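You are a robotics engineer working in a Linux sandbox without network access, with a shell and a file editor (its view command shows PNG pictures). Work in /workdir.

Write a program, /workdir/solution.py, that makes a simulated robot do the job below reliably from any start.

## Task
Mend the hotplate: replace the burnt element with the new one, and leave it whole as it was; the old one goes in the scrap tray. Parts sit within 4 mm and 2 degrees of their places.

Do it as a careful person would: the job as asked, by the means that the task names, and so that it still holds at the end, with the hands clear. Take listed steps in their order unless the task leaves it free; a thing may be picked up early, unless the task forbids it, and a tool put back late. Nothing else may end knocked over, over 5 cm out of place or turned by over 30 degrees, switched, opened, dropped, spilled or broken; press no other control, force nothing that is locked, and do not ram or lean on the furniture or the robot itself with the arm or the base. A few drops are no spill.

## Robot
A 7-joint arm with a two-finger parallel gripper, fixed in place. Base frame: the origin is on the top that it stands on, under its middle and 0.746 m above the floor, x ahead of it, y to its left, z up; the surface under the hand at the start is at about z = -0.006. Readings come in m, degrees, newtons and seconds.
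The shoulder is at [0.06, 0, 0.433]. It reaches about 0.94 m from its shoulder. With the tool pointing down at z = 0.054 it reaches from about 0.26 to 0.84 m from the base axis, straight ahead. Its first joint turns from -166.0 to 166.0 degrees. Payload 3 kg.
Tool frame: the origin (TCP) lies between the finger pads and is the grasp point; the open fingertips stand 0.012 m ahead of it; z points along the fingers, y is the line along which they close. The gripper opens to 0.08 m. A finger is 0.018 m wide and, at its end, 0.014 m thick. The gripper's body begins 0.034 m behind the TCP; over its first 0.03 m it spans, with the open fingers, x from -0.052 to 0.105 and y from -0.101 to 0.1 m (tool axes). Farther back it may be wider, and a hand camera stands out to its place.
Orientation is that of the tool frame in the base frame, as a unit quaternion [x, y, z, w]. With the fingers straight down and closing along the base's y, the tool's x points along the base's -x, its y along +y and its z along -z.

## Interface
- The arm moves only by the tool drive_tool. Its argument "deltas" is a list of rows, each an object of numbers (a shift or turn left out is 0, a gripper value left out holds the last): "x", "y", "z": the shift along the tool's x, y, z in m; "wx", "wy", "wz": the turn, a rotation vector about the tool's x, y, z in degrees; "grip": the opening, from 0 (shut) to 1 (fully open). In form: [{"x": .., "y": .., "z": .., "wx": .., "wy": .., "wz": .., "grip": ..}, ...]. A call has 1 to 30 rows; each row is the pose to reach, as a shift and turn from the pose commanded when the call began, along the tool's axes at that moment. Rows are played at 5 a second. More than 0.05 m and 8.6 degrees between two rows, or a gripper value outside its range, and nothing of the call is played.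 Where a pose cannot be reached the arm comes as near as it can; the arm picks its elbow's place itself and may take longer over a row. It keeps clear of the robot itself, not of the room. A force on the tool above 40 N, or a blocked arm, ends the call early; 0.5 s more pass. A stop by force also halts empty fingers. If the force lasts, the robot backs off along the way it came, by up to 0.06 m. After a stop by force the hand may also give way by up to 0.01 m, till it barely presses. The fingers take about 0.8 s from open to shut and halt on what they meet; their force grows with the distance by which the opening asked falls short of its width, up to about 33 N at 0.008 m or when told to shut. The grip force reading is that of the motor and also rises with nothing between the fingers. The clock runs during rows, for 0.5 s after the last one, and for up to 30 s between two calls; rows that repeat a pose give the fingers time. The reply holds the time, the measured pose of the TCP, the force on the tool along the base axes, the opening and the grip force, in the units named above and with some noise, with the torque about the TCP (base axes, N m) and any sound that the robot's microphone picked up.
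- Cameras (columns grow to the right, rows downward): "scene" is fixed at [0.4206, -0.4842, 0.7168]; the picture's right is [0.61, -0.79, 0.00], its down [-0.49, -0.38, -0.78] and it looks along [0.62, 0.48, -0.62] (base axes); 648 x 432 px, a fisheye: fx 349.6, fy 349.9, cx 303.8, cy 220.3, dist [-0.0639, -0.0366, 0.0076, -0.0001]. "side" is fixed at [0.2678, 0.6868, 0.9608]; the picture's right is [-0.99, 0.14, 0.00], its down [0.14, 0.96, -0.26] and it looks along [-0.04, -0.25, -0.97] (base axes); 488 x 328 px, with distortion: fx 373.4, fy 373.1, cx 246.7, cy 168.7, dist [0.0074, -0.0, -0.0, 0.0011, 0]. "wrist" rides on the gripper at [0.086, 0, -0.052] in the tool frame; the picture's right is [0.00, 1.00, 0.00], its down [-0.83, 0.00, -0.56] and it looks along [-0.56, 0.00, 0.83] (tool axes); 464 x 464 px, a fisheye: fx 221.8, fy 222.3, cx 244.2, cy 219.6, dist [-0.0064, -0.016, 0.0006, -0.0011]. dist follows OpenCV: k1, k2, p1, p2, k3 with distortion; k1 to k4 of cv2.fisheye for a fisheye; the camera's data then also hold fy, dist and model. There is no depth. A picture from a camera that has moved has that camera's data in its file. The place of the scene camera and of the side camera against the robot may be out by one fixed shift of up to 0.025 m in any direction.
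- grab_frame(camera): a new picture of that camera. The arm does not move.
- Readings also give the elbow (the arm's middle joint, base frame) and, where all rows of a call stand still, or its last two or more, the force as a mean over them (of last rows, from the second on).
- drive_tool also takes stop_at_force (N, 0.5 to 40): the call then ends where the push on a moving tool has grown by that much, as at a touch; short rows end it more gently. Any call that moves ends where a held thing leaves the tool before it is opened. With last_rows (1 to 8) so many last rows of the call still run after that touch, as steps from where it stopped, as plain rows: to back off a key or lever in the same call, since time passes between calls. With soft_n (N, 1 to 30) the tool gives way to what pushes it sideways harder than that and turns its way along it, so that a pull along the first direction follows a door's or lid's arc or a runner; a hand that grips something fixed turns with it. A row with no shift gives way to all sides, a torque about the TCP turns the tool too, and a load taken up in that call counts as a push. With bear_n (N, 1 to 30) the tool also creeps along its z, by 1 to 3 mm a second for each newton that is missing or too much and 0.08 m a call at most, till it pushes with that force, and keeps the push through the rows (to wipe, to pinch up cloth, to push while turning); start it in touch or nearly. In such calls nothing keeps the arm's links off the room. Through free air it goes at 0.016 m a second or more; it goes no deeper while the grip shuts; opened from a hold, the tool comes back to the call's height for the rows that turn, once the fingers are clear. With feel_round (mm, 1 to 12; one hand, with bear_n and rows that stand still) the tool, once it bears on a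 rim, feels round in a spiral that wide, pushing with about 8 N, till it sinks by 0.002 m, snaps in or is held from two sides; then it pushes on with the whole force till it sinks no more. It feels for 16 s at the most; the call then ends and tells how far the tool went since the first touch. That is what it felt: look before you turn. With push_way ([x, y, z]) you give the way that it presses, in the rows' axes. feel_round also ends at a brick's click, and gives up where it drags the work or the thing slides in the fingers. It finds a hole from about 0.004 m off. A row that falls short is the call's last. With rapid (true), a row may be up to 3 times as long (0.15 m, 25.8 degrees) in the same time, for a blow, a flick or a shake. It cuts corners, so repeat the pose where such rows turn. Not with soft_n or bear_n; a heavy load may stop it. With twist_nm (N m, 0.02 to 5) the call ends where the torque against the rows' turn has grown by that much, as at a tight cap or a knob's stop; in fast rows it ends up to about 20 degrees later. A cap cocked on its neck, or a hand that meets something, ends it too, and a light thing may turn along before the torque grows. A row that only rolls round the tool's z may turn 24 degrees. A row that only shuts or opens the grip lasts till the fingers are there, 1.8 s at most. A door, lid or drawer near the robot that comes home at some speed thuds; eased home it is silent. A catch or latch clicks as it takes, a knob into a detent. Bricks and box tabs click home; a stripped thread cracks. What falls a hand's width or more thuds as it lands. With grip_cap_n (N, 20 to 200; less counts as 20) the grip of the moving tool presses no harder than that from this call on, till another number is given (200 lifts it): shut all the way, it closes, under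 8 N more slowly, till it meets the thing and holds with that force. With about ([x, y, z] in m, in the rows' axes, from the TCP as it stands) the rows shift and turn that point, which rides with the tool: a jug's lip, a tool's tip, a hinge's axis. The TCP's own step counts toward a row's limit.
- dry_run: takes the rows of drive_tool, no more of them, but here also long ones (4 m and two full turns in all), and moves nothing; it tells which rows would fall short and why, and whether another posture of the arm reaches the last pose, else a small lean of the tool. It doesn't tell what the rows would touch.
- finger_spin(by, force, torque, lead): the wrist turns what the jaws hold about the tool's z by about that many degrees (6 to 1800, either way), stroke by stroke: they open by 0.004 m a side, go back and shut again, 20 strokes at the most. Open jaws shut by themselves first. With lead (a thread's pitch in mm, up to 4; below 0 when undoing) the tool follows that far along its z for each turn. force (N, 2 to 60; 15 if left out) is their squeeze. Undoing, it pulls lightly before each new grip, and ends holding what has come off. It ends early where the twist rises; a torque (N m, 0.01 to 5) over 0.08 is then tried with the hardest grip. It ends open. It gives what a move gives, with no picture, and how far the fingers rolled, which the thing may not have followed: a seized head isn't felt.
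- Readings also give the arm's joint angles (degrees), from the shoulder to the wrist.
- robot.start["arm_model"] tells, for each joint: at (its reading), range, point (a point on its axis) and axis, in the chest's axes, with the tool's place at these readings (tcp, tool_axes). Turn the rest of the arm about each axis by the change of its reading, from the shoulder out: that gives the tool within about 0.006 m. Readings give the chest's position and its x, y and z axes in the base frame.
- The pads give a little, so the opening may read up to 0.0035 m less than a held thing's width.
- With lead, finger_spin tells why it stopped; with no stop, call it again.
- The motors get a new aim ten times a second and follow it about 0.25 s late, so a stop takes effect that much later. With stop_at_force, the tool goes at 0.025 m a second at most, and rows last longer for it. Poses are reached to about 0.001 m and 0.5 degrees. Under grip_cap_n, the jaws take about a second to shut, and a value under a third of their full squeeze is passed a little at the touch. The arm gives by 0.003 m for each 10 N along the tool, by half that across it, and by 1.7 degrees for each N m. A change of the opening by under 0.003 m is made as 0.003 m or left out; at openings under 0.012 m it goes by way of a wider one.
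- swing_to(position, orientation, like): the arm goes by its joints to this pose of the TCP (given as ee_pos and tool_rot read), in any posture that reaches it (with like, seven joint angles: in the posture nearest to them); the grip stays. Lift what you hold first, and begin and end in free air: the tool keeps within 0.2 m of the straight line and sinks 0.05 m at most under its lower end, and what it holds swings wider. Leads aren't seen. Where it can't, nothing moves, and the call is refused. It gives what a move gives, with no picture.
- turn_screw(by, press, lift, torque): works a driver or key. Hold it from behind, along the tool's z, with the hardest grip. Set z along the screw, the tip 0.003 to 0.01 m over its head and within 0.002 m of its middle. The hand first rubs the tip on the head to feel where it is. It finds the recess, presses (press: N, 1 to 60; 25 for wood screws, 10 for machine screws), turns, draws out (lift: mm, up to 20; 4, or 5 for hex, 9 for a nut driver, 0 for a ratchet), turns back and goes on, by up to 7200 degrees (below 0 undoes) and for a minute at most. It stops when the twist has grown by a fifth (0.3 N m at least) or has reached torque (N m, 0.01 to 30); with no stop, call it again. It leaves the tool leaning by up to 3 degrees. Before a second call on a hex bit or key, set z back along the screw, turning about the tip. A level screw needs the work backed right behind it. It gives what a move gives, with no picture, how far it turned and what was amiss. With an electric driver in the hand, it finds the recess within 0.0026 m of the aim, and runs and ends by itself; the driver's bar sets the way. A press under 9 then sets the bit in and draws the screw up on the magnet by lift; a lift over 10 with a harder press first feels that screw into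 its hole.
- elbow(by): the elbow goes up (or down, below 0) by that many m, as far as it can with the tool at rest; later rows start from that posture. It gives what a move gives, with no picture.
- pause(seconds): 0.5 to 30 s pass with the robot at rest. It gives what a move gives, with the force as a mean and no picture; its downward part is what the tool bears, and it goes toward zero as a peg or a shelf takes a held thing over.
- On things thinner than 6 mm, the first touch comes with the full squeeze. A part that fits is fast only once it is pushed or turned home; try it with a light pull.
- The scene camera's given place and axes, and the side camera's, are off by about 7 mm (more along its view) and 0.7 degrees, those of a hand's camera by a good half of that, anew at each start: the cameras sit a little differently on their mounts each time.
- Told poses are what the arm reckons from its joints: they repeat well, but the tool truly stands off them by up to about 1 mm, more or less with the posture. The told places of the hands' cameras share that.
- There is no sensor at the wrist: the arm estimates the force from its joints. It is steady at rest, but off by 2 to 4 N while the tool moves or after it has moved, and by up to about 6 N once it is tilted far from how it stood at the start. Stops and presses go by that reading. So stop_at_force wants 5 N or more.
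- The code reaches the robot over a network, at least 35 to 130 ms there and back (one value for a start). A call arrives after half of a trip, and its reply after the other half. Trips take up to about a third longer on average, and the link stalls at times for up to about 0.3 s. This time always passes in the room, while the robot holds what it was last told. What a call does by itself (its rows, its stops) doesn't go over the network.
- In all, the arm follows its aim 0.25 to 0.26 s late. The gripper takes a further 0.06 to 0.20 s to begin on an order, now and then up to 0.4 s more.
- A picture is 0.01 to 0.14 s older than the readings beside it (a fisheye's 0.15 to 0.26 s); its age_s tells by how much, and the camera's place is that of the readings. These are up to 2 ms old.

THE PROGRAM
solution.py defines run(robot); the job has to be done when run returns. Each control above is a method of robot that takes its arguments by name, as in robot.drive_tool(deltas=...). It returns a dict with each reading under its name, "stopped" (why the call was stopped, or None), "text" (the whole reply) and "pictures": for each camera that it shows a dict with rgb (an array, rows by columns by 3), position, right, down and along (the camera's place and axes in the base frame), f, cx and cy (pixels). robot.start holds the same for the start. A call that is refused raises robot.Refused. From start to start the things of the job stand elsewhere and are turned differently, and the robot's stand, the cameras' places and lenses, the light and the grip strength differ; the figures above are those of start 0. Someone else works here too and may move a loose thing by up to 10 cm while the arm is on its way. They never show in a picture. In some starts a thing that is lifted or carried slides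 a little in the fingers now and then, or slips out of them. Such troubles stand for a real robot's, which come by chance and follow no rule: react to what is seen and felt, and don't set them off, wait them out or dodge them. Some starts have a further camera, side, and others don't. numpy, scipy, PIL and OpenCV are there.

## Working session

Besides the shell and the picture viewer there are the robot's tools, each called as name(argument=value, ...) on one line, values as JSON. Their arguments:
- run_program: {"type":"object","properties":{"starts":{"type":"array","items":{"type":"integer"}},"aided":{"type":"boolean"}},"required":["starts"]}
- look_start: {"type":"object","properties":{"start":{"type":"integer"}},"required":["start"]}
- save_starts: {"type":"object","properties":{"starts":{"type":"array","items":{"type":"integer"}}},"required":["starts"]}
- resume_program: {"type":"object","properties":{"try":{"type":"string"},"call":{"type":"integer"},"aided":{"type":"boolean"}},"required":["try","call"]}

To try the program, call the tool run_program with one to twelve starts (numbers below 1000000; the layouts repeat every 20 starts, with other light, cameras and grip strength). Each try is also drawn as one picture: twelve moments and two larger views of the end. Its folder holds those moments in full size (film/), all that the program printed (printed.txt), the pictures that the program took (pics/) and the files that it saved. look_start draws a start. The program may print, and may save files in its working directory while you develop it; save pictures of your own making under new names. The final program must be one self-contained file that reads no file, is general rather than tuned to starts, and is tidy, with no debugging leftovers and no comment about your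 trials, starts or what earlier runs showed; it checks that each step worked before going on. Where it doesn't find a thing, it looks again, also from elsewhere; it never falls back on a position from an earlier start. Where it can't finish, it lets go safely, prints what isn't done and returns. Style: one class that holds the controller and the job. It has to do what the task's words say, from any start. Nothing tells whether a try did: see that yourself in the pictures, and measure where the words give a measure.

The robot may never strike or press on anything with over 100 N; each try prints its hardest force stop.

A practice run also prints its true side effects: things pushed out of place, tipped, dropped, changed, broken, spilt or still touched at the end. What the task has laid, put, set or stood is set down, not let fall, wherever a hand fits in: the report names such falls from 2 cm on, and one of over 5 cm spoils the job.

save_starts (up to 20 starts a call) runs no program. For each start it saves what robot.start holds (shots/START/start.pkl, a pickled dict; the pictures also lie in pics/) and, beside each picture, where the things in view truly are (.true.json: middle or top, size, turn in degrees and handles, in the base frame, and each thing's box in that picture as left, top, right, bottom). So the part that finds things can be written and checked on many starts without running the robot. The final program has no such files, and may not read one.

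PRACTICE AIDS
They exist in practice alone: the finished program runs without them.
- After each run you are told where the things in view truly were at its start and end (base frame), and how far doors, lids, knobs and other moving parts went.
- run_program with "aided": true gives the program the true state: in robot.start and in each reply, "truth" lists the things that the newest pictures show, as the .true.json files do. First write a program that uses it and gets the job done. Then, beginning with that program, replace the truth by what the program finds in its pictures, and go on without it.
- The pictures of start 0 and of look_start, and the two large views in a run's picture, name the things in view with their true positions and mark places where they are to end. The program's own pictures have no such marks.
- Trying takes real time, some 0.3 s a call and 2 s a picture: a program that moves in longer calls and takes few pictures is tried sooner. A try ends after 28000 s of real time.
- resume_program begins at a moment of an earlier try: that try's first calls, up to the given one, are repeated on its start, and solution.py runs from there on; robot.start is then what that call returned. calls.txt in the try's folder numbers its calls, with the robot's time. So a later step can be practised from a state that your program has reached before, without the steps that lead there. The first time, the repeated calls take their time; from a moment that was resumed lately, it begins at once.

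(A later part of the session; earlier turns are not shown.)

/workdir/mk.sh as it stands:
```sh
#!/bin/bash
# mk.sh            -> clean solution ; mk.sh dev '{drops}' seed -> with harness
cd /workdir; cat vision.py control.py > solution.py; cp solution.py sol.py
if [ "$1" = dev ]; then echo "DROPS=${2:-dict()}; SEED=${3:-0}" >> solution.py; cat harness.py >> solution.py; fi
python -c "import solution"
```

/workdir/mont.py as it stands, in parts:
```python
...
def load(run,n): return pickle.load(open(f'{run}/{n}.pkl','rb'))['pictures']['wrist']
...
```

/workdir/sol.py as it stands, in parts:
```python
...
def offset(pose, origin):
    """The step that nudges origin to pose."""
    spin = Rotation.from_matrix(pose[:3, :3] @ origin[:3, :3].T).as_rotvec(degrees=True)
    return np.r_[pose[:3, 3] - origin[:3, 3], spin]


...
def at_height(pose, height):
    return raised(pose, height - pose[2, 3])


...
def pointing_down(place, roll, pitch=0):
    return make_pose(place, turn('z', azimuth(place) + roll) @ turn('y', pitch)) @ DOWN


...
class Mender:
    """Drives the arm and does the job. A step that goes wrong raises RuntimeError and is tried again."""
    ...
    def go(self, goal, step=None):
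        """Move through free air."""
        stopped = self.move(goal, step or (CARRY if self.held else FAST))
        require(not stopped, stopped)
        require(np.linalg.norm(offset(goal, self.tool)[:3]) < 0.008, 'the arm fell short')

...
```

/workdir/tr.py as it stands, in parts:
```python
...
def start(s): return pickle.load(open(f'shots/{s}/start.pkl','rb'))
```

```bash
cd /workdir && ./mk.sh dev && ls runs | tail -5
```

```text
010_start30
010_start31
010_start36
010_start37
010_start39
```

run_program(starts=[0], aided=true)

```text
start 0: the program ran to its end; ended at 294 s after 184 calls; force stops 0; side effects: none; picture: runs/011_start0/film.png
truly, at the start (base frame, m): pan grid middle [0.303, 0.447, 0.083], turned -95.0 degrees; new element middle [0.309, 0.215, 0.017], turned -81.0 degrees; burnt element middle [0.303, 0.447, 0.075], turned -95.0 degrees; hotplate scrap top [0.315, 0.682, 0.007], turned -95.0 degrees; hotplate case middle [0.298, 0.447, 0.038], turned -95.0 degrees; brown board middle [0.298, 0.447, -0.001], turned -95.0 degrees; scrap tray middle [0.315, 0.682, 0.017], turned -95.0 degrees; hotplate leaflet middle [0.563, 0.452, 0.127], turned -95.0 degrees
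truly, at the end (base frame, m): pan grid middle [0.304, 0.446, 0.083], turned -95.0 degrees; new element middle [0.303, 0.447, 0.075], turned -96.0 degrees; burnt element middle [0.315, 0.682, 0.021], turned -66.0 degrees; hotplate scrap top [0.315, 0.682, 0.007], turned -95.0 degrees; hotplate case middle [0.298, 0.448, 0.038], turned -95.0 degrees; brown board middle [0.298, 0.447, -0.001], turned -95.0 degrees; hotplate leaflet middle [0.563, 0.452, 0.127], turned -95.0 degrees; scrap tray middle [0.315, 0.682, 0.017], turned -95.0 degrees
The hotplate is mended.
```

```bash
cd /workdir && cat runs/011_start0/log.txt
```

```text
look 1 t 3.6 roll -72  
look 2 t 8.1 roll 0  
look 3 t 12.2 roll -50  
look 4 t 14.7 roll -50  
look 5 t 19.8 roll 10  
look 6 t 23.7 roll 40  
look 7 t 28.9 roll 129  
look 8 t 31.8 roll 100  
survey err [-0.4  0.6  0.6] yaw -0.2 tilt 0.0/0 [ 3.8  1.8  7.5 -0.7 -0.6 -1.5] 18
look 9 t 34.8 roll 80  
look 10 t 39.5 roll 0  
  accept case True 0.68 err [-0.8  0.6  0.3] yaw -0.2 tilt 0.0/0
  accept grid True 0.57 err [-0.2  1.   1.4] yaw -0.3 tilt 0.0/0
look 11 t 44.8 roll 23  
  accept case True 0.95 err [-0.4  0.4  0.3] yaw -0.2 tilt 0.0/0
  shut 0.029 [-0.3, -0.3, 0.4] clear 0.064 [58.0, 31.9, 2.6, 132.5, -6.7, 15.7, -18.1]
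  bear 6.0 [-2.2, -0.8, -4.4] z 46.1
look 12 t 60.4 roll 23 grid err [-0.3  1.3  1.5] yaw -0.4 tilt 0.2/0 sure 0.62
look 13 t 64.5 roll 22 grid err [-0.1  0.8  1.8] yaw 0.5 tilt 0.0/0 sure 0.73
  STOP 77.2 stopped in row 20: the force on the tool changed by as much as was asked; t [0.0447, 0.47, 0.0368]
look 14 t 86.3 roll 0  
look 15 t 91.2 roll 80  
  accept grid True 0.78 err [-0.4  0.8  2. ] yaw -0.1 tilt 0.1/0
look 16 t 95.8 roll 80  
look 17 t 100.6 roll 0  
  accept case True 0.69 err [-0.7  0.7  0.4] yaw -0.2 tilt 0.0/0
  accept burnt element True 0.61 err [3.4 0.  1. ] yaw -9.6 tilt 3.2/0
look 18 t 105.9 roll 34  
  accept case True 0.81 err [0.  0.3 0.1] yaw -0.1 tilt 0.0/0
  shut 0.0252 [-0.5, 0.1, 0.7] clear 0.049 [56.9, 34.4, 3.3, 131.4, -8.5, 14.2, -27.5]
  HEARD 117.8 pop [-1.1, -1.3, -3.5]
  bear 6.0 [-1.1, -1.3, -3.5] z 31.6
look 19 t 121.0 roll 34 burnt element err [-0.   1.4  0.2] yaw -1.3 tilt 0.2/0 sure 0.79
look 20 t 124.8 roll 57 burnt element err [-1.   1.6  0.1] yaw 0.7 tilt 0.3/0 sure 0.83
  accept tray True 0.8 err [-0.5  1.2  1. ] yaw -0.4 tilt 0.1/0
  STOP 137.2 stopped in row 21: the force on the tool changed by as much as was asked; t [0.3151, 0.682, 0.0342]
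look 21 t 146.2 roll 80  
look 22 t 151.0 roll 0  
  accept burnt element True 0.78 err [-0.2  1.2  1.7] yaw 0.6 tilt 0.1/0
  accept tray True 0.87 err [-0.2  1.1  1.7] yaw -0.3 tilt 0.0/0
look 23 t 156.5 roll -1  
look 24 t 161.2 roll 80  
  accept new element True 0.94 err [-0.6  1.2  1.7] yaw -0.6 tilt 0.0/0
look 25 t 166.5 roll 48  
  accept new element True 0.97 err [-0.1  1.4  0.6] yaw 0.1 tilt 0.4/0
  shut 0.0248 [-1.0, -1.4, 0.9] clear 0.046 [37.5, 38.5, 5.3, 156.5, 11.3, -15.3, -58.4]
  bear 6.0 [-1.4, -1.3, -2.9] z -26.5
look 26 t 182.7 roll 48 new element err [-0.   1.3  0.2] yaw 0.4 tilt 1.0/0 sure 0.83
look 27 t 186.5 roll 12 new element err [-0.2  0.5  0.8] yaw 0.3 tilt 0.3/1 sure 0.90
  accept case True 0.91 err [-0.9  0.7 -0.2] yaw -0.2 tilt 0.0/0
look 28 t 188.9 roll 12 new element err [0.1 1.  0.9] yaw 0.7 tilt 0.6/1 sure 0.84
  accept case True 0.92 err [-0.8  0.8 -0.1] yaw -0.3 tilt 0.0/0
look 29 t 191.2 roll 13 new element err [-0.3  1.   1. ] yaw 0.7 tilt 0.1/1 sure 0.88
  accept case True 0.92 err [-0.9  0.7 -0.1] yaw -0.2 tilt 0.0/0
  STOP 196.6 stopped in row 21: the force on the tool changed by as much as was asked; t [0.3029, 0.4472, 0.0902]
  bear -1.5 [1.2, -0.1, 2.3] z 28.6
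  bear -1.5 [-0.6, -1.9, 5.5] z 28.6
  bear -1.5 [-1.8, -1.7, 10.1] z 28.6
  bear -1.5 [-1.1, -1.5, 11.9] z 28.5
  bear -1.5 [-0.7, -3.4, 14.8] z 28.5
  bear -1.5 [-2.5, -4.1, 19.5] z 28.4
  HEARD 207.6 snap [-1.3, -7.6, 22.9]
  bear -1.5 [-1.3, -7.6, 22.9] z 27.4
  bear 9.1 [3.3, 1.1, -0.4] z 27.4
look 30 t 219.4 roll 0  
look 31 t 224.2 roll 80  
  accept case True 0.67 err [-0.7  0.6  0.6] yaw -0.2 tilt 0.0/0
  accept new element True 0.81 err [-0.1  0.7  1.6] yaw 0.5 tilt 0.4/0
look 32 t 229.1 roll 80  
look 33 t 234.0 roll 0  
  accept grid True 0.8 err [-0.5  0.8  1.7] yaw -0.1 tilt 0.0/0
look 34 t 240.5 roll 23  
  accept grid True 0.79 err [-0.5  1.1  1.1] yaw -0.1 tilt 0.1/0
  shut 0.029 [-1.7, -2.0, 0.4] clear 0.053 [90.7, 40.4, 0.6, 134.7, -2.9, 4.7, -21.0]
  bear 6.0 [-0.3, -1.1, -4.7] z -19.7
look 35 t 256.9 roll 23 grid err [-0.3  1.1  1.6] yaw 0.2 tilt 0.2/0 sure 0.71
look 36 t 261.0 roll 23 grid err [-0.2  0.7  1.3] yaw 0.6 tilt 0.3/0 sure 0.66
  accept case True 0.95 err [-0.6  0.8  0.4] yaw -0.1 tilt 0.0/0
look 37 t 263.8 roll 23 grid err [0.2 1.1 1.6] yaw -0.0 tilt 0.3/0 sure 0.62
  accept case True 0.93 err [-0.8  0.8  0.2] yaw -0.1 tilt 0.0/0
  STOP 269.6 stopped in row 24: the force on the tool changed by as much as was asked; t [0.3038, 0.4463, 0.1048]
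  bear -1.5 [-2.8, 0.3, 2.2] z 43.1
  bear -1.5 [-2.0, -2.4, 3.0] z 43.1
  bear -1.5 [-2.5, -3.7, 8.2] z 43.1
  bear 4.5 [-0.4, -1.4, -2.3] z 43.2
look 38 t 284.9 roll 0  
look 39 t 289.6 roll 80  
  accept case True 0.69 err [-0.7 -0.5  0.2] yaw -0.2 tilt 0.0/0
  accept grid True 0.55 err [-0.8  0.3  2. ] yaw -0.1 tilt 0.0/0
The hotplate is mended.
```

View /workdir/runs/011_start0/film.png

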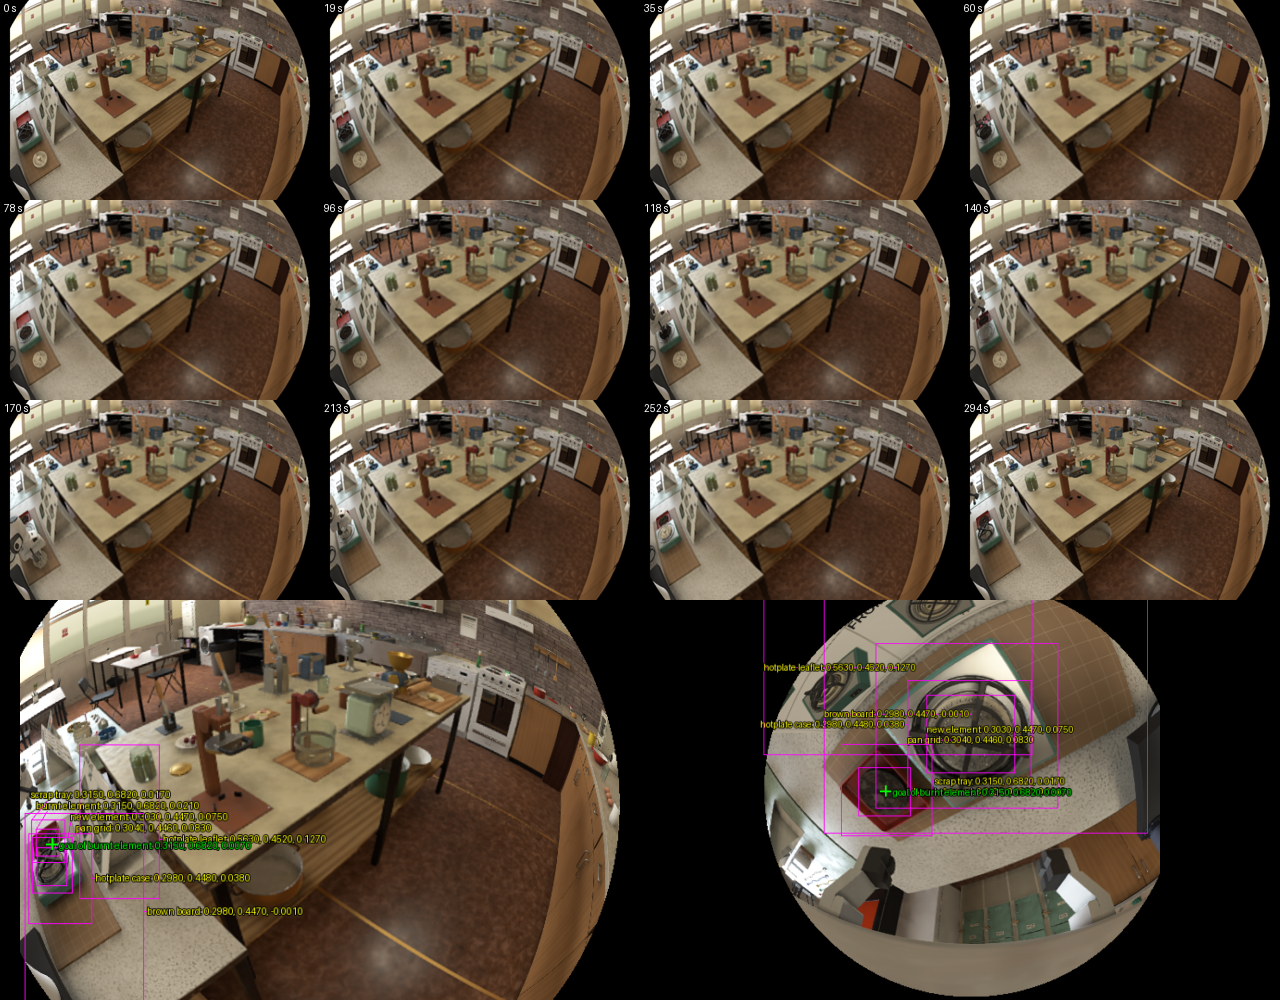

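run_program(starts=[15,19,8,10,4,5], aided=true)

```text
start 15: the program ran to its end; ended at 242 s after 143 calls; force stops 0; side effects: none; picture: runs/012_start15/film.png
truly, at the start (base frame, m): pan grid middle [0.358, -0.012, 0.084], turned -129.0 degrees; new element middle [0.212, -0.268, 0.018], turned 101.0 degrees; burnt element middle [0.358, -0.012, 0.076], turned -129.0 degrees; hotplate scrap top [0.497, 0.178, 0.009], turned -129.0 degrees; hotplate leaflet middle [0.557, -0.171, 0.128], turned -129.0 degrees; seamer head middle [0.643, -0.631, 0.341], slid to 0.0 (shut 0.0, open 0.076); gherkin middle [0.773, -0.248, 0.165], turned 41.0 degrees; gherkin middle [0.79, -0.273, 0.166], turned 81.0 degrees; seaming roller middle [0.694, -0.653, 0.319], turned to 0.0 degrees (shut 0.0, open 360.0); open gherkin jar middle [0.793, -0.252, 0.175], turned -39.0 degrees; gherkin middle [0.797, -0.232, 0.163], turned 1.0 degrees; hotplate case middle [0.354, -0.008, 0.039], turned -129.0 degrees
truly, at the end (base frame, m): pan grid middle [0.287, 0.314, 0.017], turned -99.0 degrees; new element middle [0.248, 0.076, 0.045], turned -68.0 degrees; burnt element middle [0.498, 0.178, 0.022], turned -144.0 degrees; hotplate scrap top [0.497, 0.178, 0.009], turned -129.0 degrees; hotplate case middle [0.354, -0.008, 0.039], turned -129.0 degrees; brown board middle [0.354, -0.009, 0.0], turned -129.0 degrees; scrap tray middle [0.497, 0.178, 0.019], turned -129.0 degrees; hotplate leaflet middle [0.557, -0.171, 0.128], turned -129.0 degrees
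truly, parts that move: seamer head slides from 0 (shut) to 76 (open) mm: 0 at the start, 0 to 0 on the way, 0 at the end; seaming roller turns from 0 (shut) to 360 (open) degrees: 0 at the start, 0 to 0 on the way, 0 at the end
Trying to fit the new element: the case has moved
Trying to fit the new element: stopped in row 2: the arm was blocked (arm near the robot's body); the commanded pose is now the me
Trying to fit the new element: stopped in row 2: the arm was blocked (arm near the robot's body); the commanded pose is now the me
Trying to fit the new element: the arm fell short
Trying to fit the new element: the arm fell short
Trying to fit the new element: the arm fell short
Trying to fit the new element: the arm fell short
Trying to fit the new element: the arm fell short
Trying to clear the hand: the arm fell short
Trying to clear the hand: the arm fell short
Trying to clear the hand: the arm fell short
Trying to clear the hand: the arm fell short
Trying to clear the hand: the arm fell short
Trying to clear the hand: the arm fell short
Trying to clear the hand: the arm fell short
Trying to clear the hand: the arm fell short
Not done: fit the new element; put the grid back

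start 19: the program ran to its end; ended at 263 s after 180 calls; force stops 0; side effects: none; picture: runs/012_start19/film.png
truly, at the start (base frame, m): pan grid middle [0.447, 0.157, 0.086], turned -122.0 degrees; new element middle [0.283, 0.027, 0.02], turned -48.0 degrees; burnt element middle [0.447, 0.157, 0.078], turned -122.0 degrees; hotplate scrap top [0.562, 0.362, 0.011], turned -122.0 degrees; hotplate case middle [0.442, 0.16, 0.041], turned -122.0 degrees; brown board middle [0.442, 0.159, 0.002], turned -122.0 degrees; scrap tray middle [0.562, 0.362, 0.021], turned -122.0 degrees
truly, at the end (base frame, m): pan grid middle [0.258, 0.345, 0.019], turned -92.0 degrees; new element middle [0.283, 0.027, 0.02], turned -48.0 degrees; burnt element middle [0.562, 0.36, 0.024], turned -107.0 degrees; hotplate scrap top [0.562, 0.362, 0.011], turned -122.0 degrees; hotplate case middle [0.442, 0.16, 0.041], turned -122.0 degrees; brown board middle [0.442, 0.159, 0.002], turned -122.0 degrees; hotplate leaflet middle [0.671, 0.034, 0.13], turned -121.0 degrees
Trying to fit the new element: the arm fell short
Trying to fit the new element: the arm fell short
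Trying to fit the new element: the arm fell short
Trying to fit the new element: the arm fell short
Trying to fit the new element: the arm fell short
Trying to fit the new element: the arm fell short
Trying to fit the new element: the arm fell short
Trying to fit the new element: the arm fell short
Trying to clear the hand: the arm fell short
Trying to clear the hand: the arm fell short
Trying to clear the hand: the arm fell short
Trying to clear the hand: the arm fell short
Trying to clear the hand: the arm fell short
Trying to clear the hand: the arm fell short
Trying to clear the hand: the arm fell short
Trying to clear the hand: the arm fell short
Not done: fit the new element; put the grid back

start 8: the program ran to its end; ended at 299 s after 193 calls; force stops 0; side effects: none; picture: runs/012_start8/film.png
truly, at the start (base frame, m): pan grid middle [0.243, 0.457, 0.085], turned -88.0 degrees; new element middle [0.326, 0.235, 0.019], turned -97.0 degrees; burnt element middle [0.243, 0.457, 0.077], turned -88.0 degrees; hotplate scrap top [0.227, 0.691, 0.009], turned -88.0 degrees; hotplate case middle [0.238, 0.456, 0.04], turned -88.0 degrees; brown board middle [0.238, 0.456, 0.001], turned -88.0 degrees; scrap tray middle [0.227, 0.691, 0.019], turned -88.0 degrees
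truly, at the end (base frame, m): pan grid middle [0.243, 0.457, 0.085], turned -88.0 degrees; new element middle [0.243, 0.457, 0.077], turned -88.0 degrees; burnt element middle [0.227, 0.692, 0.023], turned -89.0 degrees; hotplate scrap top [0.227, 0.691, 0.009], turned -88.0 degrees; hotplate case middle [0.238, 0.457, 0.04], turned -88.0 degrees; brown board middle [0.238, 0.457, 0.001], turned -88.0 degrees; hotplate leaflet middle [0.505, 0.446, 0.129], turned -89.0 degrees; scrap tray middle [0.227, 0.691, 0.019], turned -88.0 degrees
Trying to fit the new element: the new element has moved
The hotplate is mended.

start 10: the program ran to its end; ended at 290 s after 181 calls; force stops 0; side effects: none; picture: runs/012_start10/film.png
truly, at the start (base frame, m): pan grid middle [0.504, 0.14, 0.08], turned 169.0 degrees; new element middle [0.321, 0.247, 0.014], turned -117.0 degrees; burnt element middle [0.504, 0.14, 0.072], turned 169.0 degrees; hotplate scrap top [0.737, 0.107, 0.005], turned 169.0 degrees; hotplate case middle [0.505, 0.145, 0.035], turned 169.0 degrees; brown board middle [0.505, 0.145, -0.004], turned 169.0 degrees
truly, at the end (base frame, m): pan grid middle [0.504, 0.139, 0.08], turned 170.0 degrees; new element middle [0.504, 0.14, 0.072], turned 169.0 degrees; burnt element middle [0.737, 0.106, 0.018], turned 162.0 degrees; hotplate scrap top [0.737, 0.107, 0.005], turned 169.0 degrees; hotplate case middle [0.505, 0.145, 0.035], turned 169.0 degrees; brown board middle [0.505, 0.145, -0.004], turned 169.0 degrees; hotplate leaflet middle [0.488, -0.122, 0.124], turned 168.0 degrees; scrap tray middle [0.737, 0.107, 0.015], turned 169.0 degrees
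The hotplate is mended.

start 4: the program ran to its end; ended at 520 s after 320 calls; force stops 0; side effects: none; picture: runs/012_start4/film.png
truly, at the start (base frame, m): pan grid middle [0.547, 0.102, 0.079], turned -137.0 degrees; new element middle [0.401, -0.099, 0.013], turned 84.0 degrees; burnt element middle [0.547, 0.102, 0.071], turned -137.0 degrees; hotplate scrap top [0.711, 0.27, 0.004], turned -137.0 degrees; hotplate leaflet middle [0.676, -0.137, 0.123], turned -137.0 degrees; seamer head middle [0.742, -0.551, 0.336], slid to 0.0 (shut 0.0, open 0.076)
truly, at the end (base frame, m): pan grid middle [0.546, 0.102, 0.079], turned -137.0 degrees; new element middle [0.547, 0.102, 0.071], turned -136.0 degrees; burnt element middle [0.712, 0.27, 0.017], turned -107.0 degrees; hotplate scrap top [0.712, 0.27, 0.004], turned -137.0 degrees; hotplate case middle [0.543, 0.106, 0.034], turned -137.0 degrees; brown board middle [0.543, 0.106, -0.005], turned -137.0 degrees; hotplate leaflet middle [0.676, -0.137, 0.123], turned -137.0 degrees; scrap tray middle [0.712, 0.27, 0.014], turned -137.0 degrees
truly, parts that move: seamer head slides from 0 (shut) to 76 (open) mm: 0 at the start, 0 to 0 on the way, 0 at the end
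Trying to fit the new element: the case has moved
Trying to fit the new element: the case has moved
Trying to fit the new element: the case has moved
The hotplate is mended.

start 5: the program ran to its end; ended at 331 s after 193 calls; force stops 0; side effects: none; picture: runs/012_start5/film.png
truly, at the start (base frame, m): pan grid middle [0.383, -0.364, 0.086], turned 166.0 degrees; new element middle [0.103, -0.285, 0.02], turned -102.0 degrees; burnt element middle [0.383, -0.364, 0.078], turned 166.0 degrees; hotplate scrap top [0.613, -0.413, 0.01], turned 166.0 degrees; hotplate case middle [0.384, -0.359, 0.041], turned 166.0 degrees; brown board middle [0.384, -0.36, 0.002], turned 166.0 degrees; scrap tray middle [0.613, -0.413, 0.02], turned 166.0 degrees
truly, at the end (base frame, m): pan grid middle [0.446, -0.113, 0.019], turned -165.0 degrees; new element middle [0.103, -0.285, 0.02], turned -102.0 degrees; burnt element middle [0.613, -0.413, 0.024], turned -149.0 degrees; hotplate scrap top [0.613, -0.413, 0.01], turned 166.0 degrees; hotplate case middle [0.384, -0.359, 0.041], turned 166.0 degrees; brown board middle [0.384, -0.36, 0.002], turned 166.0 degrees; hotplate leaflet middle [0.32, -0.611, 0.13], turned 166.0 degrees
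Trying to put the burnt element in the tray: the burnt element slipped out of the fingers
Trying to fit the new element: the arm fell short
Trying to fit the new element: the arm fell short
Trying to fit the new element: the arm fell short
Trying to fit the new element: the arm fell short
Trying to fit the new element: the arm fell short
Trying to fit the new element: the arm fell short
Trying to fit the new element: the arm fell short
Trying to fit the new element: the arm fell short
Not done: fit the new element; put the grid back
```

```bash
cd /workdir && for s in 15 19 5; do echo == $s; grep -n -A200 -m1 'accept new' runs/012_start$s/log.txt | cut -c1-230| uniq -f1 | head -24; tail -4 runs/012_start$s/calls.txt | cut -c1-300; done; sed -n 30,60p runs/012_start5/log.txt | cut -c1-200
```

```text
== 15
43:  accept new element True 0.89 err [0.3 0.6 1. ] yaw 0.4 tilt 0.0/0
44-look 25 t 179.5 roll -8  
45-  accept new element True 0.86 err [0.  0.1 0.4] yaw 0.6 tilt 0.4/0
46-  shut 0.0252 [1.3, 0.8, 0.3] clear 0.031 [-150.2, -73.5, 128.1, 151.2, 117.3, 57.6, -55.8]
47-  bear 6.0 [0.2, 0.3, -3.2] z -25.5
48-look 26 t 196.5 roll -8 new element err [ 0.5 -0.4  0.6] yaw 0.9 tilt 0.5/0 sure 0.71
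49-look 27 t 203.4 roll 63 new element err [ 0.9 -0.1 -0.1] yaw -0.1 tilt 0.4/1 sure 0.91
50-  accept case True 0.99 err [ 0.1 -0.3  0.1] yaw 0.3 tilt 0.0/0
51-look 28 t 206.0 roll 65 new element err [-0.   0.   0.8] yaw -0.6 tilt 0.6/0 sure 0.92
52-  accept case True 0.98 err [-24.4 -30.6  -0. ] yaw 0.2 tilt 0.0/0
53-Trying to fit the new element: the case has moved
54-  bear 6.0 [0.3, 0.0, -2.2] z 51.6
55-  STOP 223.5 stopped in row 18: the force on the tool changed by as much as was asked; t [0.2475, 0.0776, 0.0818]
56-  STOP 228.9 stopped in row 2: the arm was blocked (arm near the robot's body); the comm [0.2478, 0.0773, 0.1196]
57-Trying to fit the new element: stopped in row 2: the arm was blocked (arm near the robot's body); the commanded pose is now the measured one
58-  STOP 229.9 stopped in row 2: the arm was blocked (arm near the robot's body); the comm [0.2474, 0.077, 0.1239]
59-Trying to fit the new element: stopped in row 2: the arm was blocked (arm near the robot's body); the commanded pose is now the measured one
60-Trying to fit the new element: the arm fell short
65-Trying to clear the hand: the arm fell short
73-Not done: fit the new element; put the grid back
140 238.9 s drive_tool
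141 239.7 s drive_tool
142 240.6 s drive_tool
143 241.5 s drive_tool
== 19
43:  accept new element True 0.97 err [ 2.  -0.8  1.1] yaw -0.2 tilt 0.1/0
44-Trying to fit the new element: the arm fell short
45-look 25 t 163.1 roll 80  
46-look 26 t 167.8 roll 0  
47-  accept new element True 0.84 err [1.7 0.5 0.9] yaw 3.5 tilt 0.1/0
48-Trying to fit the new element: the arm fell short
49-look 27 t 174.9 roll 80  
50-look 28 t 179.5 roll 0  
51-  accept new element True 0.85 err [1.8 0.5 0.9] yaw 3.6 tilt 0.1/0
52-Trying to fit the new element: the arm fell short
53-look 29 t 186.9 roll 80  
54-look 30 t 191.6 roll 0  
55-  accept new element True 0.85 err [1.8 0.6 1. ] yaw -4.4 tilt 0.1/0
56-Trying to fit the new element: the arm fell short
57-look 31 t 198.7 roll 80  
58-look 32 t 203.4 roll 0  
59-  accept new element True 0.84 err [1.8 0.4 1. ] yaw -4.7 tilt 0.1/0
60-Trying to fit the new element: the arm fell short
61-look 33 t 210.4 roll 80  
62-look 34 t 215.1 roll 0  
63-  accept new element True 0.83 err [1.8 0.5 1.1] yaw -3.2 tilt 0.1/0
64-Trying to fit the new element: the arm fell short
65-look 35 t 222.4 roll 80  
66-look 36 t 227.1 roll 0  
177 260.2 s drive_tool
178 261.1 s drive_tool
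179 262.1 s drive_tool
180 262.8 s drive_tool
== 5
53:  accept new element True 0.85 err [ 1.  -1.1  0.2] yaw -4.2 tilt 0.0/0
54-Trying to fit the new element: the arm fell short
55-look 28 t 207.5 roll 80  
56-look 29 t 212.6 roll 0  
57-  accept new element True 0.93 err [ 0.5 -0.9  0.4] yaw 0.9 tilt 0.0/0
58-Trying to fit the new element: the arm fell short
59-look 30 t 224.7 roll 80  
60-look 31 t 229.7 roll 0  
61-  accept new element True 0.93 err [ 0.6 -0.8  0.5] yaw 1.3 tilt 0.0/0
62-Trying to fit the new element: the arm fell short
63-look 32 t 241.7 roll 80  
64-look 33 t 246.8 roll 0  
65-  accept new element True 0.91 err [ 0.6 -0.8  0.5] yaw -1.1 tilt 0.0/0
66-Trying to fit the new element: the arm fell short
67-look 34 t 261.6 roll 80  
68-look 35 t 266.6 roll 0  
69-  accept new element True 0.94 err [ 0.6 -0.9  0.3] yaw 0.2 tilt 0.0/0
70-Trying to fit the new element: the arm fell short
71-look 36 t 279.3 roll 80  
72-look 37 t 284.3 roll 0  
73-  accept new element True 0.92 err [ 0.8 -0.9  0.4] yaw 0.2 tilt 0.0/0
74-Trying to fit the new element: the arm fell short
75-look 38 t 295.9 roll 80  
76-look 39 t 300.9 roll 0  
190 327.1 s drive_tool
191 327.9 s drive_tool
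192 329.0 s drive_tool
193 330.5 s drive_tool
  shut 0.0251 [1.8, 3.0, -0.2] clear 0.048 [-34.1, 33.3, -10.1, 134.8, 25.5, 13.2, -44.1]
  HEARD 122.6 pop [0.7, 0.5, -3.8]
  bear 6.0 [0.7, 0.5, -3.8] z 31.1
  STOP 123.8 stopped in row 3: the held thing left the tool; the commanded pose is now t [0.382, -0.3647, 0.1078]
Trying to put the burnt element in the tray: the burnt element slipped out of the fingers
look 19 t 130.3 roll 0  
look 20 t 135.2 roll 80  
  accept case True 0.77 err [-0.3 -0.2 -0.4] yaw -0.1 tilt 0.0/0
  accept burnt element True 0.58 err [ 1.2 -0.2 -0.8] yaw 0.6 tilt 0.0/0
look 21 t 141.6 roll 25  
  accept case True 0.95 err [-0.1 -0.  -0.4] yaw -0.0 tilt 0.0/0
  shut 0.0251 [-0.3, 0.6, 0.5] clear 0.05 [-35.0, 33.0, -9.5, 135.0, 24.0, 13.2, -43.1]
  bear 6.0 [-1.1, 0.6, -3.2] z 31.5
look 22 t 157.6 roll 25 burnt element err [ 1.2 -0.4 -0.3] yaw 0.4 tilt 0.3/0 sure 0.81
look 23 t 161.6 roll 58 burnt element err [ 0.6  0.4 -1. ] yaw 0.9 tilt 0.4/0 sure 0.89
  accept tray True 0.82 err [0.8 0.4 0.1] yaw -0.3 tilt 0.0/0
  STOP 173.8 stopped in row 20: the force on the tool changed by as much as was asked; t [0.6134, -0.4127, 0.0413]
look 24 t 183.2 roll 80  
look 25 t 188.2 roll 0  
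  accept burnt element True 0.89 err [ 0.8 -0.1  0.4] yaw -0.9 tilt 0.1/0
  accept tray True 0.94 err [ 0.8 -0.   1.1] yaw -0.2 tilt 0.0/0
look 26 t 193.2 roll 0  
look 27 t 198.2 roll 80  
  accept new element True 0.85 err [ 1.  -1.1  0.2] yaw -4.2 tilt 0.0/0
Trying to fit the new element: the arm fell short
look 28 t 207.5 roll 80  
look 29 t 212.6 roll 0  
  accept new element True 0.93 err [ 0.5 -0.9  0.4] yaw 0.9 tilt 0.0/0
Trying to fit the new element: the arm fell short
look 30 t 224.7 roll 80  
look 31 t 229.7 roll 0  
```

```bash
cd /workdir && for s in 4 8; do echo == $s; grep -n -A200 -m1 'accept new' runs/012_start$s/log.txt | cut -c1-230| uniq -f1 | head -20; done; tail -22 runs/012_start19/log.txt | head -8;  tail -14 runs/012_start5/log.txt | head -8; ls runs/012_start5
```

```text
== 4
43:  accept new element True 0.95 err [-0.2  0.6  1. ] yaw -0.3 tilt 0.0/0
44-look 25 t 167.3 roll -50  
45-  accept new element True 0.96 err [-0.2  0.   0.4] yaw 0.1 tilt 0.2/0
46-  shut 0.0252 [1.8, 2.9, 3.4] clear 0.036 [-21.2, 40.8, 13.4, 148.8, 44.9, -12.7, 10.4]
47-  bear 6.0 [0.5, -0.1, -3.3] z -26.1
48-look 26 t 183.4 roll -50 new element err [ 0.  -0.4  0.8] yaw -0.9 tilt 0.4/0 sure 0.80
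49-look 27 t 190.4 roll 63 new element err [0.3 0.9 0.8] yaw -0.3 tilt 0.3/1 sure 0.88
50-  accept case True 0.97 err [-0.5  0.3  1. ] yaw 0.2 tilt 0.0/0
51-look 28 t 192.7 roll 62 new element err [-0.   0.4  0.5] yaw -0.6 tilt 0.3/1 sure 0.86
52-  accept case True 0.95 err [-39.  -35.6   0.7] yaw 0.2 tilt 0.0/0
53-Trying to fit the new element: the case has moved
54-  bear 6.0 [1.3, 1.0, -3.4] z 52.2
55-look 29 t 201.1 roll 60 new element err [-0.4  0.6  0.1] yaw -1.7 tilt 0.5/0 sure 0.78
56-  STOP 213.3 stopped in row 21: the force on the tool changed by as much as was asked; t [0.5432, 0.4562, 0.0168]
57-look 30 t 223.3 roll 80  
58-look 31 t 228.1 roll 0  
59-  accept new element True 0.98 err [-0.6  0.3  1. ] yaw -0.4 tilt 0.4/0
60-look 32 t 232.6 roll 11  
61-  accept new element True 0.9 err [-0.2  0.3  0.2] yaw -0.2 tilt 0.4/0
62-  shut 0.0252 [0.9, 0.0, -0.9] clear 0.035 [40.1, 60.5, 3.3, 90.1, -5.1, 29.1, -8.5]
== 8
43:  accept new element True 0.93 err [-0.9 -0.2 -0.8] yaw -0.1 tilt 0.0/0
44-look 25 t 160.5 roll -9  
45-  accept new element False 0.01 err [53.4  3.7 -3.3] yaw -1.9 tilt 1.5/0
46-Trying to fit the new element: the new element has moved
47-look 26 t 165.8 roll 0  
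48-look 27 t 170.6 roll 80  
49-  accept new element True 0.96 err [-0.7 -0.1 -0.6] yaw -1.0 tilt 0.0/0
50-look 28 t 176.8 roll 9  
51-  accept new element True 0.95 err [-0.3 -0.3 -1.7] yaw -0.8 tilt 0.3/0
52-  shut 0.0252 [0.4, -0.4, -1.0] clear 0.033 [55.9, 40.0, -13.6, 156.6, -29.8, -18.3, 16.8]
53-  bear 6.0 [0.6, 1.3, -3.4] z -25.7
54-look 29 t 192.9 roll 10 new element err [-0.5  0.6 -1.8] yaw 0.5 tilt 0.2/0 sure 0.79
55-look 30 t 196.5 roll 2 new element err [-0.4  0.2 -1.8] yaw -0.3 tilt 0.5/0 sure 0.87
56-  accept case True 0.93 err [-1.7  0.  -2.5] yaw -0.5 tilt 0.0/0
57-look 31 t 198.9 roll 3 new element err [-0.   0.2 -1.6] yaw 0.6 tilt 0.3/1 sure 0.88
58-  accept case True 0.95 err [-1.7 -0.  -2.5] yaw -0.5 tilt 0.0/0
59-  STOP 204.3 stopped in row 22: the force on the tool changed by as much as was asked; t [0.2427, 0.4572, 0.0887]
60-  bear -1.5 [1.2, -0.3, 0.7] z 27.6
61-  bear -1.5 [1.3, 0.5, 2.9] z 27.5
62-  bear -1.5 [0.7, -1.0, 8.1] z 27.4
Trying to fit the new element: the arm fell short
look 33 t 210.4 roll 80  
look 34 t 215.1 roll 0  
  accept new element True 0.83 err [1.8 0.5 1.1] yaw -3.2 tilt 0.1/0
Trying to fit the new element: the arm fell short
look 35 t 222.4 roll 80  
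look 36 t 227.1 roll 0  
  accept new element True 0.85 err [1.7 0.5 0.9] yaw -3.9 tilt 0.1/0
Trying to fit the new element: the arm fell short
look 36 t 279.3 roll 80  
look 37 t 284.3 roll 0  
  accept new element True 0.92 err [ 0.8 -0.9  0.4] yaw 0.2 tilt 0.0/0
Trying to fit the new element: the arm fell short
look 38 t 295.9 roll 80  
look 39 t 300.9 roll 0  
  accept new element True 0.91 err [ 0.6 -1.   0.6] yaw -0.8 tilt 0.1/0
calls.txt
film
film.png
log.txt
pics
printed.txt
solution.py
v1.pkl
v10.pkl
v11.pkl
v12.pkl
v13.pkl
v14.pkl
v15.pkl
v16.pkl
v17.pkl
v18.pkl
v19.pkl
v2.pkl
v20.pkl
v21.pkl
v22.pkl
v23.pkl
v24.pkl
v25.pkl
v26.pkl
v27.pkl
v28.pkl
v29.pkl
v3.pkl
v30.pkl
v31.pkl
v32.pkl
v33.pkl
v34.pkl
v35.pkl
v36.pkl
v37.pkl
v38.pkl
v39.pkl
v4.pkl
v40.pkl
v41.pkl
v5.pkl
v6.pkl
v7.pkl
v8.pkl
v9.pkl
```

```bash
cd /workdir && cat tv.py t2.py | head -80; python -c "
import pickle
for s in (0,15,19,5):
    d=pickle.load(open(f'shots/{s}/start.pkl','rb')); print(d['joint angles'],d['ee_pos'])
print(d.keys()); import json; print(json.dumps(d['arm_model'])); print(d['text'][:1500])
"; grep -h shut runs/012_*/log.txt
```

```text
from vision import *
import pickle,glob,os,time
np.set_printoptions(precision=2,suppress=True,linewidth=200)
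NOM=make_pose([0.086,0,-0.052],np.c_[[0,1,0],[-.8269,0,-.5623],[-.5623,0,.8269]])
LEVEL=np.array([.01,.01,.005,.05,.05,6]); FREE=np.array([.01,.01,.01,8,8,6])
def lv(run,n,mount=np.eye(4),w=.08):
    d=pickle.load(open(f'{run}/{n}.pkl','rb')); p=d['pictures']['wrist']
    told=make_pose(p['position'],np.c_[p['right'],p['down'],p['along']])
    v=make_view(p,told@np.linalg.inv(NOM),w,mount); v.T=d['T']; return v
NAMES={'case':'hotplate case','grid':'pan grid','tray':'scrap tray'}
def tp(T,k):
    t=T[NAMES.get(k,k)]; R=turn('z',t['yaw']); c=np.array(t['centre'])
    c=c+{'case':R@[0,.0055,.0235],'grid':-UP*.0215,'tray':-UP*.014}.get(k,-UP*.0135)
    return make_pose(c,R)
def draw(v,items,sc=2):
    im=cv2.resize((255*np.clip(v.rgb/1.6,0,1)**.7*(.6+.4*v.clear[...,None])).astype(np.uint8),None,fx=sc,fy=sc,interpolation=cv2.INTER_CUBIC)
    for k,p in items:
        m=match_edges(MODELS[k],p,v,3); e=misses(m,p,v)
        for a,w,x in zip(project(v,transform(p,m[:,:3])),m[:,7],e):
            cv2.circle(im,tuple((((a+.5)*sc-.5)*16).round().astype(int).tolist()),20,(0,255,0) if w>.5 and abs(x)<1 else (255,0,0),-1,cv2.LINE_AA,4)
    return im
RUNS=sorted(glob.glob('runs/004*')+glob.glob('runs/010*'))
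BA=pickle.load(open('ba.pkl','rb')) if os.path.exists('ba.pkl') else {}
def has(r,n): return os.path.exists(f'{r}/{n}.pkl')
def bv(r,n,w=.08): return lv(r,n,BA[r],w)
MM=np.array([1e3,1e3,1e3,1,1,1])
MO=pickle.load(open('mounts.pkl','rb'))
def ev(r,n,w=.08):
    m=MO[r].copy(); m[:3,3]-=NOM[:3,:3].T@[0,0,.0015]
    return lv(r,n,m,w)
from tv import *; from mont import mont
import sys
ims=[]
for a in sys.argv[1:]:
    r,n,k=a.split(':'); r='runs/'+r.replace('_','_start'); k=[x for x in MODELS if x[0]==k][0]
    v=ev(r,n); t=tp(v.T,k); f=best_fit(k,[t],[v],LEVEL*.1); print(f.sure,(f.pose-t)[:3,3]*1e3)
    ims.append(draw(v,[(k,f.pose)],3)[330:970,412:1052])
mont(ims,3,'pics/m.png')
[71.9, -11.7, 0.5, 157.6, 0.2, 34.2, 72.2] [0.1778, 0.3702, 0.2808]
[-42.7, 3.5, -2.0, 135.3, 0.2, 41.2, -44.9] [0.4183, -0.3555, 0.3014]
[51.5, -17.2, 1.9, 149.3, 0.8, 47.9, 52.9] [0.3066, 0.3322, 0.3564]
[12.6, -19.7, -45.0, 145.0, -17.9, 50.6, -19.0] [0.4254, -0.2336, 0.3602]
dict_keys(['stopped', 'text', 't', 'ee_pos', 'tool_rot', 'contact_force', 'ft_torque', 'width', 'grasp_force', 'joint angles', 'elbow', 'chest position', 'chest axes', 'pictures', 'arm_model'])
{"at": [12.64, -19.65, -44.96, 144.99, -17.92, 50.57, -18.98], "range": [[-164.0, 164.0], [-99.0, 99.0], [-164.0, 164.0], [6.0, 174.0], [-164.0, 164.0], [-33.0, 179.0], [-209.0, 119.0]], "point": [[0.06, 0.0, 0.0], [0.06, 0.0, 0.0], [-0.0437, -0.0233, 0.2976], [0.0227, -0.0681, 0.3173], [0.3421, -0.205, 0.1341], [0.3421, -0.205, 0.1341], [0.4253, -0.2336, 0.0272]], "axis": [[0.0, 0.0, 1.0], [-0.2189, 0.9757, 0.0], [-0.3282, -0.0736, 0.9417], [0.4945, 0.8361, 0.2377], [0.7306, -0.2516, -0.6348], [0.3255, 0.9455, -0.0001], [0.0004, -0.0003, -1.0]], "slides": [false, false, false, false, false, false, false], "tcp": [0.4254, -0.2337,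 -0.0728], "tool_axes": [[-1.0, 0.0003, -0.0004], [0.0003, 1.0, -0.0003], [0.0004, -0.0003, -1.0]]}
t: 0.0
ee_pos: [0.4254, -0.2336, 0.3602]
tool_rot: [0.0, 1.0, 0.0, 0.0]
contact_force: [0.0, 0.0, 0.0]
ft_torque: [0.0, 0.0, 0.0]
width: 0.0799
grasp_force: 0.1
joint angles: [12.6, -19.7, -45.0, 145.0, -17.9, 50.6, -19.0]
elbow: [0.0227, -0.0679, 0.75]
chest position: [0.0001, 0.0, 0.433]
chest axes: [[1.0, 0.0001, 0.0], [-0.0001, 1.0, 0.0], [0.0, 0.0, 1.0]]
  shut 0.029 [-0.8, 1.1, 1.2] clear 0.064 [4.4, 29.5, 9.1, 139.7, -21.6, 11.7, -45.8]
  shut 0.0251 [-0.6, -0.2, 2.0] clear 0.048 [9.8, 32.2, 4.6, 138.9, -17.3, 9.0, -21.3]
  shut 0.0251 [0.0, 0.8, 1.8] clear 0.022 [46.3, 39.9, -10.1, 149.2, -37.5, -10.9, 62.5]
  shut 0.029 [0.3, 0.8, 2.9] clear 0.051 [18.6, 57.2, 19.7, 98.6, -34.4, 30.6, -4.1]
  shut 0.0289 [-1.3, 0.5, 0.7] clear 0.065 [-11.1, 22.0, -7.6, 158.2, -84.3, -3.0, 15.0]
  shut 0.0252 [1.1, -0.3, 1.2] clear 0.049 [-121.0, -33.9, 141.2, 155.8, 99.6, 20.7, -105.1]
  shut 0.0252 [1.3, 0.8, 0.3] clear 0.031 [-150.2, -73.5, 128.1, 151.2, 117.3, 57.6, -55.8]
  shut 0.0289 [0.1, -0.1, -1.1] clear 0.065 [19.6, 24.4, 1.4, 149.4, -3.7, 5.9, -33.0]
  shut 0.025 [0.1, 0.2, -1.3] clear 0.049 [19.8, 27.5, 1.0, 148.1, -6.1, 4.6, -21.5]
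  shut 0.0289 [1.7, -0.1, -0.3] clear 0.064 [13.4, 31.6, -1.0, 134.5, 2.4, 13.8, -33.1]
  shut 0.0252 [0.5, 1.7, -0.2] clear 0.049 [12.3, 34.1, -0.3, 133.6, 1.3, 12.2, -32.4]
  shut 0.0252 [1.8, 2.9, 3.4] clear 0.036 [-21.2, 40.8, 13.4, 148.8, 44.9, -12.7, 10.4]
  shut 0.0252 [0.9, 0.0, -0.9] clear 0.035 [40.1, 60.5, 3.3, 90.1, -5.1, 29.1, -8.5]
  shut 0.0252 [1.3, 1.4, 0.0] clear 0.036 [39.7, 60.6, 3.8, 89.6, -6.0, 30.1, -20.5]
  shut 0.0252 [2.2, -0.3, -0.8] clear 0.036 [36.0, 60.9, 7.6, 89.8, -13.3, 29.9, -73.5]
  shut 0.0289 [0.9, -1.3, -0.6] clear 0.053 [40.4, 39.2, 0.0, 141.7, -14.9, -0.9, -17.8]
  shut 0.0288 [-3.6, 1.2, 7.0] clear 0.065 [-35.7, 30.3, -9.6, 136.2, 19.0, 14.6, -48.2]
  shut 0.0251 [1.8, 3.0, -0.2] clear 0.048 [-34.1, 33.3, -10.1, 134.8, 25.5, 13.2, -44.1]
  shut 0.0251 [-0.3, 0.6, 0.5] clear 0.05 [-35.0, 33.0, -9.5, 135.0, 24.0, 13.2, -43.1]
  shut 0.0289 [-1.6, 0.7, 0.3] clear 0.065 [62.2, 30.5, 4.4, 135.5, -9.2, 14.1, -16.4]
  shut 0.0252 [0.7, 1.7, -0.4] clear 0.049 [60.1, 33.4, 5.7, 134.2, -13.7, 13.2, -24.4]
  shut 0.0252 [0.4, -0.4, -1.0] clear 0.033 [55.9, 40.0, -13.6, 156.6, -29.8, -18.3, 16.8]
  shut 0.0289 [0.4, -0.1, 0.3] clear 0.053 [73.9, 43.0, 16.1, 131.7, -58.5, 12.8, 7.3]
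```

```bash
cd /workdir && cat > x1.py <<'EOF'

def run(robot):
    m=Mender(robot); out=open('log.txt','w')
    print(m.reply['joint angles'],file=out)
    m.go(pointing_down([.36,.03,.3],0)); print(m.reply['joint angles'],file=out)
    m.go(pointing_down([.36,.03,.175],0)); print(m.reply['joint angles'],file=out)
    first=True
    for place in ([.283,.027,.033],[.103,-.285,.033]):
      if not first:
        m.go(pointing_down([.36,-.2,.36],0)); m.go(pointing_down([.11,-.3,.3],0));  m.go(pointing_down([.11,-.3,.175],0)); print(m.reply['joint angles'],file=out)
      for roll in range(-90,200,30):
        g=pointing_down(place,roll)
        P=[at_height(pointing_down(place,roll/2),.175),at_height(g,.175),at_height(g,.12),at_height(g,.078),g]
        rows=[dict(zip(('x','y','z','wx','wy','wz'),offset(np.linalg.inv(m.tool)@p,np.eye(4)).tolist())) for p in P]
        r=robot.dry_run(deltas=rows)
        if first: print(r,file=out); first=False
        print(roll,r['text'],file=out)
EOF
cat sol.py x1.py > solution.py
```

```text
(no output)
```

run_program(starts=[19], aided=true)

```text
start 19: the program ran to its end; ended at 11 s after 25 calls; force stops 0; side effects: none; picture: runs/013_start19/film.png
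truly, at the start (base frame, m): pan grid middle [0.447, 0.157, 0.086], turned -122.0 degrees; new element middle [0.283, 0.027, 0.02], turned -48.0 degrees; burnt element middle [0.447, 0.157, 0.078], turned -122.0 degrees; hotplate scrap top [0.562, 0.362, 0.011], turned -122.0 degrees; hotplate case middle [0.442, 0.16, 0.041], turned -122.0 degrees; brown board middle [0.442, 0.159, 0.002], turned -122.0 degrees; scrap tray middle [0.562, 0.362, 0.021], turned -122.0 degrees
truly, at the end (base frame, m): pan grid middle [0.447, 0.157, 0.086], turned -122.0 degrees; new element middle [0.283, 0.027, 0.02], turned -48.0 degrees; burnt element middle [0.447, 0.157, 0.078], turned -122.0 degrees; hotplate scrap top [0.562, 0.362, 0.011], turned -122.0 degrees
```

```bash
cd /workdir && cat runs/013_start19/log.txt | cut -c1-520
```

```text
[51.5, -17.2, 1.9, 149.3, 0.8, 47.9, 52.9]
[25.0, -34.6, -24.3, 171.0, -19.5, 43.0, 13.5]
[34.1, -0.9, -30.1, 172.7, -5.8, 8.1, 3.8]
{'stopped': None, 'text': 'would fall short: row 1, 2, 3 (row 1: joint 4 at its end (1 is at the shoulder); short by 0.023 m and 12.0 degrees; another posture of the arm reaches the last pose)', 'would fall short': 'row 1, 2, 3 (row 1: joint 4 at its end (1 is at the shoulder); short by 0.023 m and 12.0 degrees; another posture of the arm reaches the last pose)', 'truth': [{'name': 'pan grid', 'centre': [0.447, 0.157, 0.086], 'size': [0.162, 0.162, 0.043], 'yaw': -122.0, 'tilt': 0, 'foot_top_z': [0.065, 0.108]}, {'
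-90 would fall short: row 1, 2, 3 (row 1: joint 4 at its end (1 is at the shoulder); short by 0.023 m and 12.0 degrees; another posture of the arm reaches the last pose)
-60 would fall short: row 1, 2, 3 (row 1: joint 4 at its end (1 is at the shoulder); short by 0.024 m and 9.0 degrees; another posture of the arm reaches the last pose)
-30 would fall short: row 1, 2, 3 (row 1: joint 4 at its end (1 is at the shoulder); short by 0.024 m and 4.0 degrees; another posture of the arm reaches the last pose)
0 would fall short: row 1, 2, 3 (row 1: joint 4 at its end (1 is at the shoulder); short by 0.024 m and 0.0 degrees; another posture of the arm reaches the last pose)
30 would fall short: row 1, 2, 3 (row 1: joint 4 at its end (1 is at the shoulder); short by 0.024 m and 5.0 degrees; another posture of the arm reaches the last pose)
60 would fall short: row 1, 2, 3 (row 1: joint 4 at its end (1 is at the shoulder); short by 0.024 m and 10.0 degrees; another posture of the arm reaches the last pose)
90 would fall short: row 1, 2, 3 (row 1: joint 4 at its end (1 is at the shoulder); short by 0.024 m and 14.0 degrees; another posture of the arm reaches the last pose)
120 would fall short: row 1, 2, 3 (row 1: joint 4 at its end (1 is at the shoulder); short by 0.023 m and 17.0 degrees; another posture of the arm reaches the last pose)
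150 would fall short: row 1, 2, 3 (row 1: joint 4 at its end (1 is at the shoulder); short by 0.023 m and 21.0 degrees; another posture of the arm reaches the last pose)
180 would fall short: row 1, 2 (row 1: joint 4 at its end (1 is at the shoulder); short by 0.023 m and 25.0 degrees; another posture of the arm reaches the last pose)
[-0.7, -3.8, -87.1, 171.5, -23.1, 9.7, 15.4]
-90 would fall short: row 3, 4, 5 (row 3: joint 4 at its end (1 is at the shoulder); short by 0.05 m and 0.0 degrees; another posture of the arm reaches the last pose)
-60 would fall short: row 3, 4, 5 (row 3: joint 4 at its end (1 is at the shoulder); short by 0.05 m and 0.0 degrees; another posture of the arm reaches the last pose)
-30 would fall short: row 3, 4, 5 (row 3: joint 4 at its end (1 is at the shoulder); short by 0.05 m and 0.0 degrees; another posture of the arm reaches the last pose)
0 would fall short: row 3, 4, 5 (row 3: joint 4 at its end (1 is at the shoulder); short by 0.05 m and 0.0 degrees; another posture of the arm reaches the last pose)
30 would fall short: row 3, 4, 5 (row 3: joint 4 at its end (1 is at the shoulder); short by 0.05 m and 0.0 degrees; another posture of the arm reaches the last pose)
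60 would fall short: row 3, 4, 5 (row 3: joint 4 at its end (1 is at the shoulder); short by 0.05 m and 0.0 degrees; another posture of the arm reaches the last pose)
90 would fall short: row 3, 4, 5 (row 3: joint 4 at its end (1 is at the shoulder); short by 0.05 m and 0.0 degrees; another posture of the arm reaches the last pose)
120 would fall short: row 3, 4, 5 (row 3: joint 4 at its end (1 is at the shoulder); short by 0.05 m and 0.0 degrees; another posture of the arm reaches the last pose)
150 would fall short: row 3, 4, 5 (row 3: joint 4 at its end (1 is at the shoulder); short by 0.055 m and 0.0 degrees; another posture of the arm reaches the last pose)
180 would fall short: row 3, 4, 5 (row 3: joint 4 at its end (1 is at the shoulder); short by 0.053 m and 0.0 degrees; another posture of the arm reaches the last pose)
```

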